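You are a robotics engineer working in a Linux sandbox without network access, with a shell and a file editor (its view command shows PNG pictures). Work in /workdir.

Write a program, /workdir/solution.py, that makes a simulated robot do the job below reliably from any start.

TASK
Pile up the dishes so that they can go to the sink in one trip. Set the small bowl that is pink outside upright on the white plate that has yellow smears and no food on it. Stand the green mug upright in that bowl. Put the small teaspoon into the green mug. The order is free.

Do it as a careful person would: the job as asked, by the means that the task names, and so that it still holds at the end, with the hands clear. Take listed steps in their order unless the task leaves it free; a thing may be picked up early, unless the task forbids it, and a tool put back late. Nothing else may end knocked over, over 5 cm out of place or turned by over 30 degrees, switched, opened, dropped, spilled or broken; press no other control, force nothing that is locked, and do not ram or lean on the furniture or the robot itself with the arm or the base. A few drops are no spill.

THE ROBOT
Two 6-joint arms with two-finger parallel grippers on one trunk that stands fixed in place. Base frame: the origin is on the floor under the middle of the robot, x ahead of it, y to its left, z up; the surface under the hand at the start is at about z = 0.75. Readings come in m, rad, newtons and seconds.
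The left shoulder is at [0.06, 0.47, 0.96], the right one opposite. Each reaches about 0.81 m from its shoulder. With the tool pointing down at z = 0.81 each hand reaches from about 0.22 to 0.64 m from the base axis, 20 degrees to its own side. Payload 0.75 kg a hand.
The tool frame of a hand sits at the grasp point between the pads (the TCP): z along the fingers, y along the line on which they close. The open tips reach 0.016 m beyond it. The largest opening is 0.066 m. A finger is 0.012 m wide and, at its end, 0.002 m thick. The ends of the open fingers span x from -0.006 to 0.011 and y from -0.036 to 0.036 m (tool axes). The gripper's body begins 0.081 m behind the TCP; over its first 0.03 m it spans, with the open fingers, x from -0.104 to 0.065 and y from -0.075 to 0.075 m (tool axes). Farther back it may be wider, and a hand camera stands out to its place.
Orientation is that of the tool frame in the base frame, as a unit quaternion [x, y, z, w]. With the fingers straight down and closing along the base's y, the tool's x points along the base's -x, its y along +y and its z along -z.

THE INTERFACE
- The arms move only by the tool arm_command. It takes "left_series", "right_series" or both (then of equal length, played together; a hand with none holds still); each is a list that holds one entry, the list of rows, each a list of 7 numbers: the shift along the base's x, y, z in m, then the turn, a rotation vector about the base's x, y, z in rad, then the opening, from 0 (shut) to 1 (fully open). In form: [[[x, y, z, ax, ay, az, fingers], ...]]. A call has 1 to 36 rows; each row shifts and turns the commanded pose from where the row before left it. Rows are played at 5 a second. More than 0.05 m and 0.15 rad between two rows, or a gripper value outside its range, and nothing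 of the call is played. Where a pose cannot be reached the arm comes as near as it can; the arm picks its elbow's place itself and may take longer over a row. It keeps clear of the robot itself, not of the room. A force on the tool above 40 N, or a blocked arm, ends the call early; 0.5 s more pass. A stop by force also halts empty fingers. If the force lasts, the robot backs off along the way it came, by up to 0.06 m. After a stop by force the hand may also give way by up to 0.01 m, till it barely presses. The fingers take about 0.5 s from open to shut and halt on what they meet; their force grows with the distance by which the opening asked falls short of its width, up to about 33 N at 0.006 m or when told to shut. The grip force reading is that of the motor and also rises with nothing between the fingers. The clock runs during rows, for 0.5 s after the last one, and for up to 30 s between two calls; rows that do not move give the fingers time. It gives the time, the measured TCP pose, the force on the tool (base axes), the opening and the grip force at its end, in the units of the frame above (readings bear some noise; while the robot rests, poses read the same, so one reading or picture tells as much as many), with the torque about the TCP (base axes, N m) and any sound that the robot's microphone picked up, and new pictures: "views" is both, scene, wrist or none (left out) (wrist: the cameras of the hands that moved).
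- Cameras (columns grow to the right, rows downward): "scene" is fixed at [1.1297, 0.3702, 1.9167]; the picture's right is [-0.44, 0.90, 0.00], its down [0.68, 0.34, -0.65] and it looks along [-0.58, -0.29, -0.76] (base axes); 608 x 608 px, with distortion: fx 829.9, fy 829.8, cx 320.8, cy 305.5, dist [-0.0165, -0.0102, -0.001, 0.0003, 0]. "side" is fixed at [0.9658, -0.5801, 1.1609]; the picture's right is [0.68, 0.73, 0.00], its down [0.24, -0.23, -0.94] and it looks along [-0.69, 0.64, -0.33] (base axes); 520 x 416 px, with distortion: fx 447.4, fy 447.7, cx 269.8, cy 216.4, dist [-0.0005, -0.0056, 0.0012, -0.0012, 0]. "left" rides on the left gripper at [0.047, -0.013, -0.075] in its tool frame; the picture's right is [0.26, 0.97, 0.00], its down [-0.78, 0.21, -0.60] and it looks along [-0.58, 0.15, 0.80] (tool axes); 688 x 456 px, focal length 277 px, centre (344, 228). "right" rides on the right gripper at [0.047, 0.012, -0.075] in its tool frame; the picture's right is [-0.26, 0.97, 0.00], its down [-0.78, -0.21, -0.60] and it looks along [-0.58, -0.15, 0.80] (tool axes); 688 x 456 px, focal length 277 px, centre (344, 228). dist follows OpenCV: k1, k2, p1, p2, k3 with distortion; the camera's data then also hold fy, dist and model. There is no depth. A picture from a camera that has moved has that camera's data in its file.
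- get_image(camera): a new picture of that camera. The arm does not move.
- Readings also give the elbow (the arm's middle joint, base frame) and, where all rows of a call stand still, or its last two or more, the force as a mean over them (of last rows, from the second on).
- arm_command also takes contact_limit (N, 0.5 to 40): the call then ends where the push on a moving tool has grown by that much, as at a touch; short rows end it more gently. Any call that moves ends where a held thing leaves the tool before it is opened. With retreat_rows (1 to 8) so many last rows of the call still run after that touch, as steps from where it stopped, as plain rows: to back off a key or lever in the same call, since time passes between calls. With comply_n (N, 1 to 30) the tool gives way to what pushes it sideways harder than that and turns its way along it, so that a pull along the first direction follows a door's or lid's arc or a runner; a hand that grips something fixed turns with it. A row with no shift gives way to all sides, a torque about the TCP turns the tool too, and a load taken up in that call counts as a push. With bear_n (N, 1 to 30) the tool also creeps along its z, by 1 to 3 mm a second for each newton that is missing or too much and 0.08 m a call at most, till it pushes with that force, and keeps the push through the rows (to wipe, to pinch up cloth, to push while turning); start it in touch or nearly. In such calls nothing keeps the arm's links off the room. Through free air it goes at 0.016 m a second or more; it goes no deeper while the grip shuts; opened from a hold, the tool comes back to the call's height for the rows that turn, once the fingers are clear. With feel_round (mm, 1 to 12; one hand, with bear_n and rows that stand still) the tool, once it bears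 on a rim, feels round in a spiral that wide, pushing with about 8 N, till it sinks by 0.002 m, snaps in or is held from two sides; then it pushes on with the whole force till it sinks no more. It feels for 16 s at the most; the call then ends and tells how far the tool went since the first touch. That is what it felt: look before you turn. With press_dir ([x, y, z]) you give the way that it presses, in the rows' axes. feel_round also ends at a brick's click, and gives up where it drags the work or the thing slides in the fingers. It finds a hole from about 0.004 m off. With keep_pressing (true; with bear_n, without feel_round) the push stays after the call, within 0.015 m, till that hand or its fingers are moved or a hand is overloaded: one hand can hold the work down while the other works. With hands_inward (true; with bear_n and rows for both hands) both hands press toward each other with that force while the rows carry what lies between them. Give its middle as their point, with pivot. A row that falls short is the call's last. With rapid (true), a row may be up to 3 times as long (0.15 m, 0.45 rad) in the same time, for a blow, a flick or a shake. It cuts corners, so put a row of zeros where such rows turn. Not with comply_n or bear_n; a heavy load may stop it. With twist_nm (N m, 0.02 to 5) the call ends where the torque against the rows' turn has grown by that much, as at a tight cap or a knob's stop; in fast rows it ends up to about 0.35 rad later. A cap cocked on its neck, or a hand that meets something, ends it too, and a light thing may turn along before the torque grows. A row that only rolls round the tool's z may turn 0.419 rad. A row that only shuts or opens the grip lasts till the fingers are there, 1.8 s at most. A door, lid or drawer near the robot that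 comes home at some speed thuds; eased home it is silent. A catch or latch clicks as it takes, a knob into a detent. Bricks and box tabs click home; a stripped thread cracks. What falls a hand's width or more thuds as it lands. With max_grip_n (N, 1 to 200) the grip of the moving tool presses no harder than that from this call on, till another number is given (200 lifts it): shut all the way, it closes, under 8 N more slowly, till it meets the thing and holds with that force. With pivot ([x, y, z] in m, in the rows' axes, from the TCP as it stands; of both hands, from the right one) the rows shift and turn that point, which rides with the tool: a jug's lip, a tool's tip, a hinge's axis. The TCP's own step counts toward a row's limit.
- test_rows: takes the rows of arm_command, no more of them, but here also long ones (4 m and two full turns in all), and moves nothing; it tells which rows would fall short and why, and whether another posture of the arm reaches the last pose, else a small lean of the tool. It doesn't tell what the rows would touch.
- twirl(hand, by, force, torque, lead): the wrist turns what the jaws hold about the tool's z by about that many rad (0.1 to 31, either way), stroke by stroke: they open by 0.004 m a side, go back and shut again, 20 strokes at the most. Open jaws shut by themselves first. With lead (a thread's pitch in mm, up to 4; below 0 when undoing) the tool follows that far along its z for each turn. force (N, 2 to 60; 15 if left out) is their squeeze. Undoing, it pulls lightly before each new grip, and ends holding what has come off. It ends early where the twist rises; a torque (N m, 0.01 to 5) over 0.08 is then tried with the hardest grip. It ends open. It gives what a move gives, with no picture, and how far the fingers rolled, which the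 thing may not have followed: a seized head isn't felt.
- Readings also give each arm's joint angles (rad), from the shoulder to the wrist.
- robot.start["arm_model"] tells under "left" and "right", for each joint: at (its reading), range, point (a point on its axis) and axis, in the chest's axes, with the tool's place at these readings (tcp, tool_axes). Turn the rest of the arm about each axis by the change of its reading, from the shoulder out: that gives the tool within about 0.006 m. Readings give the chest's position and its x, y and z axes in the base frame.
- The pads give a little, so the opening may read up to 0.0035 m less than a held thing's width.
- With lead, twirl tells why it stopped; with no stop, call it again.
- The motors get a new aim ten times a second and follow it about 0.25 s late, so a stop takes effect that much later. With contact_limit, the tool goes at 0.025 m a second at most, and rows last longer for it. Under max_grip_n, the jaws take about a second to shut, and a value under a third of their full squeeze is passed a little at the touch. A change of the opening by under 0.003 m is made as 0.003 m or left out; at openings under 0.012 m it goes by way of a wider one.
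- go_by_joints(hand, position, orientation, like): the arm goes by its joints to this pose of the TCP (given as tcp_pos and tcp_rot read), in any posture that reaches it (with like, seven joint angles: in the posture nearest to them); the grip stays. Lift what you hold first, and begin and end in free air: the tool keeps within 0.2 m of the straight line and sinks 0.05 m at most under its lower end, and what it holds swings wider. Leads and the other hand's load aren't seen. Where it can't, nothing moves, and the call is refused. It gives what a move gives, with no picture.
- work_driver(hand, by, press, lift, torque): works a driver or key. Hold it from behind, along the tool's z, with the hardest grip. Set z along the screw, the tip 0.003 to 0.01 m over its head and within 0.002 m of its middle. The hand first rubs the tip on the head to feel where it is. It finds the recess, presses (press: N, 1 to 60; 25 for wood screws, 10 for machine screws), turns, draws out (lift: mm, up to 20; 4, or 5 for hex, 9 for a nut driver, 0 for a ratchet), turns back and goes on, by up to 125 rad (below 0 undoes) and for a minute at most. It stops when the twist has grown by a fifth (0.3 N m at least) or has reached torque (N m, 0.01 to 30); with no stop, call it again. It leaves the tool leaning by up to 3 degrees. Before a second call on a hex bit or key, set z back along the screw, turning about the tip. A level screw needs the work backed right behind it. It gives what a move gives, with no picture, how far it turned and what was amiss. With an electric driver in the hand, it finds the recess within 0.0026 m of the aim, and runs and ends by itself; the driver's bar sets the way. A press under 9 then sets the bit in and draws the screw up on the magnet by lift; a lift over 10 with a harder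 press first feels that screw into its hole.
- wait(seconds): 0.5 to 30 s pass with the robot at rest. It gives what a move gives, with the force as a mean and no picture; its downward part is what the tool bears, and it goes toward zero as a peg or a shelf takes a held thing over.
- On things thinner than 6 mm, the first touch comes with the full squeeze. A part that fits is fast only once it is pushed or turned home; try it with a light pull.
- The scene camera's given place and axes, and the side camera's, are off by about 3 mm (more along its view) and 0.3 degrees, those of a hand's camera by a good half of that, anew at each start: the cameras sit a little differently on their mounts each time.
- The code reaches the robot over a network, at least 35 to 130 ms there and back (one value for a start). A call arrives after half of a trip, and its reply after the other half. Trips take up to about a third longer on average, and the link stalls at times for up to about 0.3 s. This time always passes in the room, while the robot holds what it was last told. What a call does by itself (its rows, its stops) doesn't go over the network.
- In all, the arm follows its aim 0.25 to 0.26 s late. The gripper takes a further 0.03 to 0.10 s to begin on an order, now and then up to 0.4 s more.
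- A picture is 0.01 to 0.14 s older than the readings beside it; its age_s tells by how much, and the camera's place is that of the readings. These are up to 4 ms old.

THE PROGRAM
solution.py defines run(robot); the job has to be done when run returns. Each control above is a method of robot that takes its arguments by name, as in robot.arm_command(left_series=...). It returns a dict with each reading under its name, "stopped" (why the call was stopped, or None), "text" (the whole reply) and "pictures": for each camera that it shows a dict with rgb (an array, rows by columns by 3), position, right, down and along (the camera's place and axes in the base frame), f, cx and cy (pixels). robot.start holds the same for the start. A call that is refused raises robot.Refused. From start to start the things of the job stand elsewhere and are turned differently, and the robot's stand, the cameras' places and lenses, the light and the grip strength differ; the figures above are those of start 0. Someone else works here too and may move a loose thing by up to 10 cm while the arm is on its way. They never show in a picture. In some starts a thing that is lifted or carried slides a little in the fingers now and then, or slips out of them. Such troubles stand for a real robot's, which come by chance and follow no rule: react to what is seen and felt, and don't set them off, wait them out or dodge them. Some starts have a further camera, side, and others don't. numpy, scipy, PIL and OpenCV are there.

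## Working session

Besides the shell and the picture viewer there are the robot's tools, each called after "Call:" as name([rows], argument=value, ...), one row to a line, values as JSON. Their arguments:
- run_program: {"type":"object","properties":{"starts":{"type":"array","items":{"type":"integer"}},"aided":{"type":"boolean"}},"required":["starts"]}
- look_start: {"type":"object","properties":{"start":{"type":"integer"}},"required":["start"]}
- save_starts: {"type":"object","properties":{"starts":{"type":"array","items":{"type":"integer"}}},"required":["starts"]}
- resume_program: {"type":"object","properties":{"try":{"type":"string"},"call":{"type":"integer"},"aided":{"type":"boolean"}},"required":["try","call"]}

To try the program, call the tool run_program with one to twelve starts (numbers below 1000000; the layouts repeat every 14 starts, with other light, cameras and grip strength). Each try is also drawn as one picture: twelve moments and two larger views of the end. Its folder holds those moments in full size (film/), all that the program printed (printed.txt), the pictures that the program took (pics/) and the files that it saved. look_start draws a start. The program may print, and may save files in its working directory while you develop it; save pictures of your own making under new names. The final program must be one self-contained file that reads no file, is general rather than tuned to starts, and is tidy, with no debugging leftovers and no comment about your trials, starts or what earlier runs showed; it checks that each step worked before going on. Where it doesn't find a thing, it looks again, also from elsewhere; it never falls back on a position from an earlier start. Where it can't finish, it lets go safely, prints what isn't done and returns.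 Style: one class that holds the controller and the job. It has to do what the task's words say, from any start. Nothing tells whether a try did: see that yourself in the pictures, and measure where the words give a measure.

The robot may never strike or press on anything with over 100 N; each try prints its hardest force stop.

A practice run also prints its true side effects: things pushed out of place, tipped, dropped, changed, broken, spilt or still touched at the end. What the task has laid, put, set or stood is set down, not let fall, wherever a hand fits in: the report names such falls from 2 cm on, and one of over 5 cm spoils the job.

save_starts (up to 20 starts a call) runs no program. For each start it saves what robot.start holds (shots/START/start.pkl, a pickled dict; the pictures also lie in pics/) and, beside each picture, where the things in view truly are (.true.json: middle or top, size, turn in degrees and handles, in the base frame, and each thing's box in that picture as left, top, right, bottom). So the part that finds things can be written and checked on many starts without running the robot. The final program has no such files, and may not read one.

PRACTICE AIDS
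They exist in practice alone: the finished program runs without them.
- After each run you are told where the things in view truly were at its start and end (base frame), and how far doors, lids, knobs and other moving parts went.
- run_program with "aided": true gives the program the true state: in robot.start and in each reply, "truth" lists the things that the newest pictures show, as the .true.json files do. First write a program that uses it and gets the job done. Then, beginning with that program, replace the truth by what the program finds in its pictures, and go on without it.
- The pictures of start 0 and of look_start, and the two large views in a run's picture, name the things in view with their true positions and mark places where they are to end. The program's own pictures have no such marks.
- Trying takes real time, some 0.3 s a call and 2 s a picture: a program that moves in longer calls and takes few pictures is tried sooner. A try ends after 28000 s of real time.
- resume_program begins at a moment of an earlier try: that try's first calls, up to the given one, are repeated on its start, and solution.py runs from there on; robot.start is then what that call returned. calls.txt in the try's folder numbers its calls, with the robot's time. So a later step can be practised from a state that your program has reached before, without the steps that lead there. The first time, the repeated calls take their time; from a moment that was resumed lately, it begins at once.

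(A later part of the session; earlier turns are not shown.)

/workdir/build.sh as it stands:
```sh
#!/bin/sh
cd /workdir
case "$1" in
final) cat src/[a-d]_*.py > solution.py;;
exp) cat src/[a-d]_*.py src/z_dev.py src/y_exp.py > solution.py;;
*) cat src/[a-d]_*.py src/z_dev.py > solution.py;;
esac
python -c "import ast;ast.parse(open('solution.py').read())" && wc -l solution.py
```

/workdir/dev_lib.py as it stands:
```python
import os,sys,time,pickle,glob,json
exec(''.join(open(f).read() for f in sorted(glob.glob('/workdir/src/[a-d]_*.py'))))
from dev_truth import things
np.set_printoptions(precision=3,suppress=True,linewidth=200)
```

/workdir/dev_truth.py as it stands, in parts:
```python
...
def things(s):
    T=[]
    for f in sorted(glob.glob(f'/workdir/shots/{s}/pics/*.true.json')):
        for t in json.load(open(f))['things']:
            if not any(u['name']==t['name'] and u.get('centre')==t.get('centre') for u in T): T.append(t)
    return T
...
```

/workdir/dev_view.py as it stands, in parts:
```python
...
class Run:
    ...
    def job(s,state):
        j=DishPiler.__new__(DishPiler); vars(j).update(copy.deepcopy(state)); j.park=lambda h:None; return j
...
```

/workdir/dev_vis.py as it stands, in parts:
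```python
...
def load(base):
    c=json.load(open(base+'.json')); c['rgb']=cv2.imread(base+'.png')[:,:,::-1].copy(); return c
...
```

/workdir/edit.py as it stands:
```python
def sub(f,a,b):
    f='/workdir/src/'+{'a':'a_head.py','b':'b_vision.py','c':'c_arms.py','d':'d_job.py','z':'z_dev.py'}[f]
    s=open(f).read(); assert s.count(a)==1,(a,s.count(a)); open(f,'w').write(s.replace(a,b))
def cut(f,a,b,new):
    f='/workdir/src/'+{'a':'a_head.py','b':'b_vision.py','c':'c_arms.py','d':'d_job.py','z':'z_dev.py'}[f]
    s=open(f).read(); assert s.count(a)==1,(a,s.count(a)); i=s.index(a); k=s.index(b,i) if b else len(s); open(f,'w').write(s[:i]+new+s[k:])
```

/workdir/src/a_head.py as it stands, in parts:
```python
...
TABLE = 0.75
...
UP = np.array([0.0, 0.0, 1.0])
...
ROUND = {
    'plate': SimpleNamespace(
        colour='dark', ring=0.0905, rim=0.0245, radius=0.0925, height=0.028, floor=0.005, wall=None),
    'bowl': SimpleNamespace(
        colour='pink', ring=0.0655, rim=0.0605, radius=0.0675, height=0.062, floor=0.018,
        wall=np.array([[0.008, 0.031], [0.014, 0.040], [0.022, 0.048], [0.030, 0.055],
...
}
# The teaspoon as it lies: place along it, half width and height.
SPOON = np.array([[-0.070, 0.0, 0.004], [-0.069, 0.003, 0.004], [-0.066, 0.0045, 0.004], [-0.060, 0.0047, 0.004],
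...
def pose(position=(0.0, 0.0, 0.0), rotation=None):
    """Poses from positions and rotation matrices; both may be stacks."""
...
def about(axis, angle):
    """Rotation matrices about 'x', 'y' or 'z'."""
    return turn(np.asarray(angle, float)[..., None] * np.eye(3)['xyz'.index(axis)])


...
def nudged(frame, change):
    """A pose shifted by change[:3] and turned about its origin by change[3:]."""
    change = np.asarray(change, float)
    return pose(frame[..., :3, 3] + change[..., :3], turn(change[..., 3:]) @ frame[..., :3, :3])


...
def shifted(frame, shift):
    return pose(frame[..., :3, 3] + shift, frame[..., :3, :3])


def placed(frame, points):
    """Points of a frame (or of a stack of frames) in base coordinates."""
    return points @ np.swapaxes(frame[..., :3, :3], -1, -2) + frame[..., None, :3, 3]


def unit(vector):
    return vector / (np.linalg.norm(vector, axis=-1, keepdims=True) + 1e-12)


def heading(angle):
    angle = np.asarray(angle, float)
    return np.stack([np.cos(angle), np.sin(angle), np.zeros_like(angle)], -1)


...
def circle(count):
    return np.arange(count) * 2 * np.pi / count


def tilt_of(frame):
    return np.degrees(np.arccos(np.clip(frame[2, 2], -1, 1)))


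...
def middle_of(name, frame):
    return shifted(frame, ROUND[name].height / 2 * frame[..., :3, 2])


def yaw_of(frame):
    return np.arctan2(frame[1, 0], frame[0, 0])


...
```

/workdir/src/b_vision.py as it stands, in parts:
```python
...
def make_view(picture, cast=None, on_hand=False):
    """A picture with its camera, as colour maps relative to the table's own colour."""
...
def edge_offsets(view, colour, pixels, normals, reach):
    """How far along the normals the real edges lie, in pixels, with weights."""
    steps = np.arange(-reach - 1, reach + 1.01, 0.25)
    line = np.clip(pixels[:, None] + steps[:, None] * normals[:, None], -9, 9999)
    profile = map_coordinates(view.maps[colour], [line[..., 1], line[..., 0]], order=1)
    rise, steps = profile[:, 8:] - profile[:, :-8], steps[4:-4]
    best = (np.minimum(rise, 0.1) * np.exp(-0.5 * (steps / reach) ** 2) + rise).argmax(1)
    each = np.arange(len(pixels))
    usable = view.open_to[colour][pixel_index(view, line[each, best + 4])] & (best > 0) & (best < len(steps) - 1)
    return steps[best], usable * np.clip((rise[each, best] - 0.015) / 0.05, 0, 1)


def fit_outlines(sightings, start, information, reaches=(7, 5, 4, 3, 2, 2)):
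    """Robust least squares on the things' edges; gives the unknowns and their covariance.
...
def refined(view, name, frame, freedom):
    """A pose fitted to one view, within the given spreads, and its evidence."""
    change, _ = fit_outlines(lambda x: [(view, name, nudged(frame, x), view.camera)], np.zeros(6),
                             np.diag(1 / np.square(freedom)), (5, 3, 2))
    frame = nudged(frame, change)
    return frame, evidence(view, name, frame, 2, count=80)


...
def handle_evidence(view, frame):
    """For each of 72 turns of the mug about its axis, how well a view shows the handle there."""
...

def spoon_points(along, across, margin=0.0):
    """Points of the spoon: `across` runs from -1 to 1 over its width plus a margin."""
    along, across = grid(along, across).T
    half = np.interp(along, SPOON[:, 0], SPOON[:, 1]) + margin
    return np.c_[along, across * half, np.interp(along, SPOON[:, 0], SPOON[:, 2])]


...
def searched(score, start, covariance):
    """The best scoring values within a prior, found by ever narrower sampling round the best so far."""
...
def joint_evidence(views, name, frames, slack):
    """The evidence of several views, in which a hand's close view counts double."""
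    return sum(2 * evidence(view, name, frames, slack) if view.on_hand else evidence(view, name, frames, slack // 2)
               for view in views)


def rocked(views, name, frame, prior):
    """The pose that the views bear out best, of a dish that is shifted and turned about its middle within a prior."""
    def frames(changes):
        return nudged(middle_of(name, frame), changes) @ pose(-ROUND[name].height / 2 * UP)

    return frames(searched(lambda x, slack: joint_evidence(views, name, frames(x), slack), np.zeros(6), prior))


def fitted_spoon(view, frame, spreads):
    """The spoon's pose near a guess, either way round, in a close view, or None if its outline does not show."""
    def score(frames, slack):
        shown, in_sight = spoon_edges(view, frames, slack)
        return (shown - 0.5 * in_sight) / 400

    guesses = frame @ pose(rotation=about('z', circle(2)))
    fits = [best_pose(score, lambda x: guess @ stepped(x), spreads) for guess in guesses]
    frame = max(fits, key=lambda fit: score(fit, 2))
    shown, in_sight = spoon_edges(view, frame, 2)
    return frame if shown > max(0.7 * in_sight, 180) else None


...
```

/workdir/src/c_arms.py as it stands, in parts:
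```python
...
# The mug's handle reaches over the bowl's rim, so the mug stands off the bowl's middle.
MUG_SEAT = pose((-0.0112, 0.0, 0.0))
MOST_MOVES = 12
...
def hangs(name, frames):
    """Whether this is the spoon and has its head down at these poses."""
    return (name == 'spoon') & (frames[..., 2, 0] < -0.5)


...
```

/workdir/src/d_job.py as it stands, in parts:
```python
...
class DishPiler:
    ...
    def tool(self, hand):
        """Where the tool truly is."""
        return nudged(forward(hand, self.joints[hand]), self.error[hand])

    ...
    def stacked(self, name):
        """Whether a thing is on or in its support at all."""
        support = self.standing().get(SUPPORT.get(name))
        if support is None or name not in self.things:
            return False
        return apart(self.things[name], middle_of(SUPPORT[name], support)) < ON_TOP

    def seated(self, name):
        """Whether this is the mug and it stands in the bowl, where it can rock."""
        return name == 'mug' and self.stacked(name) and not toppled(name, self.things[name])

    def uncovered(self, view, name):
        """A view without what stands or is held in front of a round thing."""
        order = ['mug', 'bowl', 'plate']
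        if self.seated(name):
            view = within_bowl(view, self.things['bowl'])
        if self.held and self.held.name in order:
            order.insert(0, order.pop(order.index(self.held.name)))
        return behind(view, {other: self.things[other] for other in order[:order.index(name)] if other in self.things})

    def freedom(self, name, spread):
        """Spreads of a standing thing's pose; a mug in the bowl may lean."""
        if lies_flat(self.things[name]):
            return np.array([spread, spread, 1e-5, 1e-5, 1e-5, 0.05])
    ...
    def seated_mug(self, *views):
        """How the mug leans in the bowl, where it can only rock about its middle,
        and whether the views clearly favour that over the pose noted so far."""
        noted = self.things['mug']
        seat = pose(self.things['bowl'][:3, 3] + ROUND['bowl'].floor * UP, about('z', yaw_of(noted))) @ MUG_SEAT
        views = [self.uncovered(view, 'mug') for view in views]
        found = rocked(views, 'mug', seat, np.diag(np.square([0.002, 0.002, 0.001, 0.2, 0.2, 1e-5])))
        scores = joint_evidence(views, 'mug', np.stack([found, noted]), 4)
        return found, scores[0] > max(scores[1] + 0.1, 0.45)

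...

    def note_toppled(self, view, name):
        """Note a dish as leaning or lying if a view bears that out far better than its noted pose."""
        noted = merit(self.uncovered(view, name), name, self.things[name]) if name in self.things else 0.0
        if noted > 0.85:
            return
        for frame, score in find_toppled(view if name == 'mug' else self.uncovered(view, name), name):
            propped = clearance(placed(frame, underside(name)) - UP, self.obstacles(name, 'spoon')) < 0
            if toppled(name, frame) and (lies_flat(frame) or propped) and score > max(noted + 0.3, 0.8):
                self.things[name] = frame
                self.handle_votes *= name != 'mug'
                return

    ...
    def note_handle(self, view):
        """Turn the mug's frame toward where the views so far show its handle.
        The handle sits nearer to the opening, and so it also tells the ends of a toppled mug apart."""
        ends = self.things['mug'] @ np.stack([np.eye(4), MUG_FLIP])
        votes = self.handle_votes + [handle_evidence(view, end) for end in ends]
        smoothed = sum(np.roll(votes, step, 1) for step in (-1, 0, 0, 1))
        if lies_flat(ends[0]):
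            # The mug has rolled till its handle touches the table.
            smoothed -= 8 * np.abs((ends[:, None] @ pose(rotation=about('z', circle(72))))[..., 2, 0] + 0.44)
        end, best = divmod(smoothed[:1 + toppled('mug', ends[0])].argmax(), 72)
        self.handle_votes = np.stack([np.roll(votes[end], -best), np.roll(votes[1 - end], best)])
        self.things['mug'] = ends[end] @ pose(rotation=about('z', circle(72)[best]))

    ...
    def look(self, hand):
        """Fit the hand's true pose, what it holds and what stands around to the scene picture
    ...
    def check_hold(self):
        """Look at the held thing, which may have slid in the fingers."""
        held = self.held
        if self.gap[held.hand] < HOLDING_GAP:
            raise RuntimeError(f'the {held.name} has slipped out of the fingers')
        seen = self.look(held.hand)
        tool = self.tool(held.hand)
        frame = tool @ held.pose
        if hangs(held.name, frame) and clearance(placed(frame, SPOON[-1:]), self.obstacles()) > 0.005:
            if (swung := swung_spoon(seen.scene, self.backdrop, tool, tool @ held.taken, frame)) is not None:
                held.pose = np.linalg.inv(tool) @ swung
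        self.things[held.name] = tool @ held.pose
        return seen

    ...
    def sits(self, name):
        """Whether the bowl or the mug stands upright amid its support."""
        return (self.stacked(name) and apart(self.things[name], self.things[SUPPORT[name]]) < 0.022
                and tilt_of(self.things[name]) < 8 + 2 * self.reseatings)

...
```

```bash
cd /workdir && cp -r src bak/src_065 && PYTHONPATH=/workdir python - <<'E'
from edit import *
sub('b','''    return steps[best], usable * np.clip(''','''    return steps[best] - BLEED.get(colour, 0.0), usable * np.clip(''')
sub('a','''# The teaspoon as it lies''','''# Pale surroundings bleed into the dark green by this many pixels.
BLEED = {'green': 0.9}
# The teaspoon as it lies''')
cut('b','def rocked(','def fitted_spoon','''def rocked(views, name, frame, prior):
    """The pose that the views bear out best, of a dish that is shifted and turned about its middle within a prior."""
    def frames(changes):
        return nudged(middle_of(name, frame), changes) @ pose(-ROUND[name].height / 2 * UP)

    rough = searched(lambda x, slack: joint_evidence(views, name, frames(x), slack), np.zeros(6), prior)
    return frames(fit_outlines(lambda x: [(view, name, frames(x), view.camera) for view in views],
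                               rough, np.linalg.inv(prior), (4, 3, 2))[0])


''')
cut('d','''        found = rocked(views, 'mug', seat,''','''        scores = joint''','''        # The handle rides up the bowl's wall as the mug leans away from it.
        riding = 0.2 * np.r_[0.017 * seat[:3, 0] - 0.006 * UP, -seat[:3, 1]]
        rolling = 0.2 * np.r_[0.0, 0.0, 0.0, seat[:3, 0]]
        prior = np.diag(np.square([SD, SD, 0.001, 1e-5, 1e-5, 1e-5])) + np.outer(riding, riding) + np.outer(rolling, rolling)
        found = rocked(views, 'mug', seat, prior)
''')
cut('d','''        if self.seated(name):
            self.things[name] = self.seated_mug(view)[0]
''','''    def note_toppled''','''        if self.seated(name):
            self.things[name] = self.seated_mug(view)[0]
            return
        frame, height = self.things[name], TABLE + ROUND['plate'].floor * self.stacked(name)
        sight = view.camera[:3, 3] - frame[:3, 3]
        frame = shifted(frame, sight * (height - frame[2, 3]) / sight[2])
        self.things[name] = refined(self.uncovered(view, name), name, frame, self.freedom(name, 0.01))[0]

''')
E
for P in "SD=0.001;BLEED['green']=0.9" "SD=0.002;BLEED['green']=0.9" "SD=0.001;BLEED['green']=1.3" "SD=0.001;BLEED['green']=1.3;MUG_SEAT[0,3]=-0.0105"; do echo $P; PATCH="import dev_lib;$P;dev_lib.SD=SD" python dev_lean11.py; done
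```

```text
SD=0.001;BLEED['green']=0.9
193 tilt err mean 0.65 sd 1.78 pitch rms 2.00 [-1.699  0.798 -0.096] res 0.97 yaw sd 5.9
true>=9: 11/13 11/13 13/12 15/18 9/9 9/9 9/8 10/9 13/14 17/20 9/13 9/11 11/9 11/9 12/8 12/8 16/18 14/15 10/10
true<=5, est>7: 3/7 3/7 3/7 5/8 5/7 5/8 5/8 5/9 5/8 5/8 5/7 5/7 5/7 5/7 5/7 5/7 5/7
SD=0.002;BLEED['green']=0.9
193 tilt err mean 0.35 sd 1.63 pitch rms 1.38 [-0.999  0.609 -0.097] res 0.90 yaw sd 5.8
true>=9: 11/12 11/13 13/12 15/17 9/9 9/9 9/8 10/9 13/13 17/19 9/12 9/11 11/8 11/8 12/8 12/8 16/18 14/15 10/10
true<=5, est>7: 3/7 3/7 3/7 5/7 5/7 5/8 5/7 5/7 5/7
SD=0.001;BLEED['green']=1.3
193 tilt err mean 1.25 sd 1.76 pitch rms 2.09 [-1.488  1.913 -0.108] res 1.11 yaw sd 5.9
true>=9: 11/14 11/14 13/13 15/19 9/10 9/10 9/9 10/10 13/14 17/21 9/14 9/12 11/10 11/10 12/9 12/9 16/19 14/16 10/10
true<=5, est>7: 3/8 3/8 3/8 5/8 5/8 5/8 5/8 5/10 5/9 5/8 5/8 5/8 5/8 5/8 5/8 5/7 5/7
SD=0.001;BLEED['green']=1.3;MUG_SEAT[0,3]=-0.0105
193 tilt err mean 1.13 sd 1.59 pitch rms 1.66 [-1.016  1.795 -0.099] res 0.96 yaw sd 5.8
true>=9: 11/14 11/14 13/13 15/19 9/10 9/10 9/9 10/10 13/14 17/22 9/13 9/12 11/11 11/10 12/10 12/10 16/19 14/16 10/10
true<=5, est>7: 3/8 3/8 3/8 5/8 5/7 5/7 5/8 5/9 5/9 5/8 5/8 5/7 5/7 5/8
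```

```bash
cd /workdir && for P in "SD=0.002;BLEED['green']=0.7;MUG_SEAT[0,3]=-0.0105" "SD=0.003;BLEED['green']=0.7;MUG_SEAT[0,3]=-0.0105" "SD=0.002;BLEED['green']=0.7;MUG_SEAT[0,3]=-0.011"; do echo $P; PATCH="import dev_lib;$P;dev_lib.SD=SD" python dev_lean11.py; done
cat > dev_lean13.py <<'E'
from dev_view import *
from multiprocessing import Pool
if os.environ.get('PATCH'): exec(os.environ['PATCH'])
D=pickle.load(open('/tmp/held.pkl','rb'))
def one(k):
    i=D[k]; j=Run.job(None,i['before']); j.robot=SimpleNamespace(get_image=lambda camera:{'pictures':i['pics']})
    if not hasattr(j,'checks'): return None
    h=i['hand']; v=make_view(i['pics']['scene']); tr=i['truth']
    for name,tn in (('plate','plate'),):pass
    for _ in range(int(os.environ.get('N',2))): j.look(h)
    m=j.tool(h)@j.held.pose; b=j.things['bowl']; t=tr['mug']; y=np.radians(t['yaw']); Rz=about('z',-y)
    to=unit((v.camera[:3,3]-m[:3,3])*(1,1,0)); c=Rz@to
    e=1000*(placed(m,np.array([[0,0,.0475]]))[0]+0.019*heading(y)-t['centre']-placed(b,np.array([[0,0,.031]]))[0]+tr['bowl']['centre'])
    return k,tilt_of(m),t['tilt'],-np.degrees((Rz@m[:3,2])[0]),i['p'],c[0],c[1],(np.degrees(yaw_of(m))-t['yaw']+180)%360-180,e@to,e@np.cross(UP,to),e[2],*(Rz@e)[:2]
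if __name__=='__main__':
    with Pool(2) as p: O=np.array([o for o in p.map(one,range(len(D))) if o])
    X=np.c_[np.ones(len(O)),O[:,5]]; Y=O[:,3]-O[:,4]; c=np.linalg.lstsq(X,Y,rcond=None)[0]
    print(len(O),'tilt est %.1f true %.1f'%(O[:,1].mean(),O[:,2].mean()),'pitch rms %.2f'%np.sqrt((Y**2).mean()),c,'yaw sd %.1f'%O[:,7].std(),'toward,right,z,along,across',O[:,8:].mean(0).round(1),O[:,8:].std(0).round(1))
    np.save('/tmp/o13.npy',O)
E
for P in "BLEED['green']=0" "BLEED['green']=0.7"; do echo $P; PATCH="$P" python dev_lean13.py; done
```

```text
SD=0.002;BLEED['green']=0.7;MUG_SEAT[0,3]=-0.0105
193 tilt err mean -0.04 sd 1.53 pitch rms 1.21 [-0.764  0.066 -0.114] res 0.87 yaw sd 5.8
true>=9: 11/12 11/13 13/12 15/17 9/8 9/8 9/8 10/9 13/13 17/19 9/12 9/10 11/8 11/8 12/8 12/7 16/17 14/15 10/10
true<=5, est>7: 5/8
SD=0.003;BLEED['green']=0.7;MUG_SEAT[0,3]=-0.0105
193 tilt err mean -0.22 sd 1.50 pitch rms 1.20 [-0.509 -0.321 -0.116] res 0.98 yaw sd 5.7
true>=9: 11/12 11/12 13/12 15/15 9/8 9/8 9/7 10/9 13/13 17/18 9/11 9/11 11/7 11/7 12/8 12/7 16/17 14/14 10/10
true<=5, est>7: 5/7
SD=0.002;BLEED['green']=0.7;MUG_SEAT[0,3]=-0.011
193 tilt err mean 0.04 sd 1.62 pitch rms 1.36 [-0.98   0.109 -0.109] res 0.90 yaw sd 5.8
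true>=9: 11/12 11/13 13/12 15/17 9/8 9/8 9/8 10/9 13/13 17/19 9/12 9/11 11/8 11/7 12/8 12/7 16/17 14/15 10/10
true<=5, est>7: 5/7 5/8
BLEED['green']=0
86 tilt est 2.5 true 3.3 pitch rms 2.18 [ 0.559 -2.13 ] yaw sd 7.8 toward,right,z,along,across [-1.8 -0.3  0.8  1.7  0.4] [2.6 1.9 2.2 2.2 2.5]
BLEED['green']=0.7
86 tilt est 2.6 true 3.3 pitch rms 1.27 [ 0.284 -0.577] yaw sd 7.8 toward,right,z,along,across [-0.7 -0.3  1.   1.4  0.4] [2.1 1.5 1.8 1.5 1.6]
```

```bash
cd /workdir && PYTHONPATH=/workdir python - <<'E'
from edit import *
sub('a',"BLEED = {'green': 0.9}","BLEED = {'green': 0.7}")
sub('c',"MUG_SEAT = pose((-0.0112,","MUG_SEAT = pose((-0.0105,")
cut('d','''        # The handle rides up''','''        found = rocked(views, 'mug', seat''','''        # Leaning away from its handle, the mug sinks and its foot slides toward the bowl's middle.
        ways = np.array([np.r_[0.017 * seat[:3, 0] - 0.025 * UP, -seat[:3, 1]], np.r_[0.0, 0.0, 0.0, seat[:3, 0]]])
        prior = np.diag(np.square([0.002, 0.002, 0.001, 1e-5, 1e-5, 1e-5])) + 0.2 ** 2 * ways.T @ ways
''')
E
python dev_lean11.py; TWICE=1 python dev_lean11.py
cat > dev_lean14.py <<'E'
from dev_view import *
from multiprocessing import Pool
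D=pickle.load(open('/tmp/held.pkl','rb'))
def one(k):
    i=D[k]; j=Run.job(None,i['before']); j.robot=SimpleNamespace(get_image=lambda camera:{'pictures':i['pics']})
    h=i['hand']; seen=j.look(h); m=j.tool(h)@j.held.pose; t=i['truth']['mug']
    err=(np.degrees(yaw_of(m))-t['yaw']+180)%360-180
    return err,handle_evidence(seen.scene,m),handle_evidence(seen.wrist,m),j.handle_votes[0]
with Pool(2) as p: O=p.map(one,range(len(D)))
pickle.dump(O,open('/tmp/o14.pkl','wb'))
ang=(np.arange(72)*5+180)%360-180
def pick(v):
    s=sum(np.roll(v,st) for st in (-1,0,0,1)); return ang[s.argmax()]
for nm,f in (('none',lambda o:-np.abs(ang)),('scene',lambda o:o[1]-(ang/100)**2),('both',lambda o:o[1]+o[2]-(ang/100)**2),('both+prior',lambda o:o[1]+o[2]-(ang/40)**2),('votes',lambda o:o[1]+o[2]+o[3]),('votes.3',lambda o:o[1]+o[2]+0.3*o[3]),('votes.1',lambda o:o[1]+o[2]+0.1*o[3])):
    e=np.array([o[0]+pick(f(o)) for o in O]); print(nm,'mean %.1f sd %.1f'%(e.mean(),e.std()),np.percentile(np.abs(e),[50,90,100]))
E
python dev_lean14.py
```

```text
193 tilt err mean -0.18 sd 1.31 pitch rms 1.13 [-0.696 -0.333 -0.109] res 0.77 yaw sd 5.9
true>=9: 11/12 11/13 13/13 15/16 9/9 9/9 9/8 10/9 13/13 17/20 9/10 9/11 11/10 11/10 12/9 12/9 16/17 14/15 10/10
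true<=5, est>7: 
193 tilt err mean -0.17 sd 1.31 pitch rms 1.16 [-0.708 -0.337 -0.108] res 0.81 yaw sd 5.9
true>=9: 11/13 11/13 13/13 15/16 9/9 9/9 9/8 10/8 13/13 17/20 9/10 9/11 11/10 11/9 12/9 12/9 16/17 14/15 10/10
true<=5, est>7: 
none mean 0.1 sd 7.8 [ 4.717 12.588 19.9  ]
scene mean 0.0 sd 3.1 [ 1.708  4.145 18.1  ]
both mean -0.2 sd 3.1 [ 1.708  4.145 18.1  ]
both+prior mean -0.2 sd 3.0 [ 1.678  3.97  18.1  ]
votes mean -1.0 sd 7.5 [ 2.769 11.069 38.971]
votes.3 mean -1.0 sd 7.2 [ 2.433 11.069 38.971]
votes.1 mean -0.9 sd 6.5 [ 2.056  8.501 38.971]
```

```bash
cd /workdir && PYTHONPATH=/workdir python - <<'E'
from edit import *
sub('b','''def spoon_points(''','''def smoothed(votes):
    return sum(np.roll(votes, step, -1) for step in (-1, 0, 0, 1))


def turned_to_handle(view, frame):
    """The mug's pose, turned a little about its axis to where a view shows the handle."""
    turns = np.angle(np.exp(1j * circle(72)))
    best = smoothed(handle_evidence(view, frame) - (turns / 0.7) ** 2).argmax()
    return frame @ pose(rotation=about('z', turns[best]))


def spoon_points(''')
sub('d','''        smoothed = sum(np.roll(votes, step, 1) for step in (-1, 0, 0, 1))
''','''        scores = smoothed(votes)
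''')
sub('d','''            smoothed -= 8 *''','''            scores -= 8 *''')
sub('d','''divmod(smoothed[:1''','''divmod(scores[:1''')
sub('d','''        if hangs(held.name, frame) and clearance''','''        if held.name == 'mug':
            held.pose = np.linalg.inv(tool) @ turned_to_handle(seen.scene, frame)
        elif hangs(held.name, frame) and clearance''')
sub('d',"< 8 + 2 * self.reseatings","< 7.5 + 2 * self.reseatings")
E
./build.sh; awk 'length>120' src/[a-d]_*.py; grep -n "smoothed" src/*.py; sed -n '/def seated_mug/,/def note_toppled/p' src/d_job.py
```

```text
1993 solution.py
src/b_vision.py:310:def smoothed(votes):
src/b_vision.py:317:    best = smoothed(handle_evidence(view, frame) - (turns / 0.7) ** 2).argmax()
src/d_job.py:280:        scores = smoothed(votes)
    def seated_mug(self, *views):
        """How the mug leans in the bowl, where it can only rock about its middle,
        and whether the views clearly favour that over the pose noted so far."""
        noted = self.things['mug']
        seat = pose(self.things['bowl'][:3, 3] + ROUND['bowl'].floor * UP, about('z', yaw_of(noted))) @ MUG_SEAT
        views = [self.uncovered(view, 'mug') for view in views]
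        # Leaning away from its handle, the mug sinks and its foot slides toward the bowl's middle.
        ways = np.array([np.r_[0.017 * seat[:3, 0] - 0.025 * UP, -seat[:3, 1]], np.r_[0.0, 0.0, 0.0, seat[:3, 0]]])
        prior = np.diag(np.square([0.002, 0.002, 0.001, 1e-5, 1e-5, 1e-5])) + 0.2 ** 2 * ways.T @ ways
        found = rocked(views, 'mug', seat, prior)
        scores = joint_evidence(views, 'mug', np.stack([found, noted]), 4)
        return found, scores[0] > max(scores[1] + 0.1, 0.45)

    def rest_on_support(self, view, name):
        """Slide a thing along the line of sight to the height of what it stands on, and fit it there."""
        if self.seated(name):
            self.things[name] = self.seated_mug(view)[0]
            return
        frame, height = self.things[name], TABLE + ROUND['plate'].floor * self.stacked(name)
        sight = view.camera[:3, 3] - frame[:3, 3]
        frame = shifted(frame, sight * (height - frame[2, 3]) / sight[2])
        self.things[name] = refined(self.uncovered(view, name), name, frame, self.freedom(name, 0.01))[0]

    def note_toppled(self, view, name):
```

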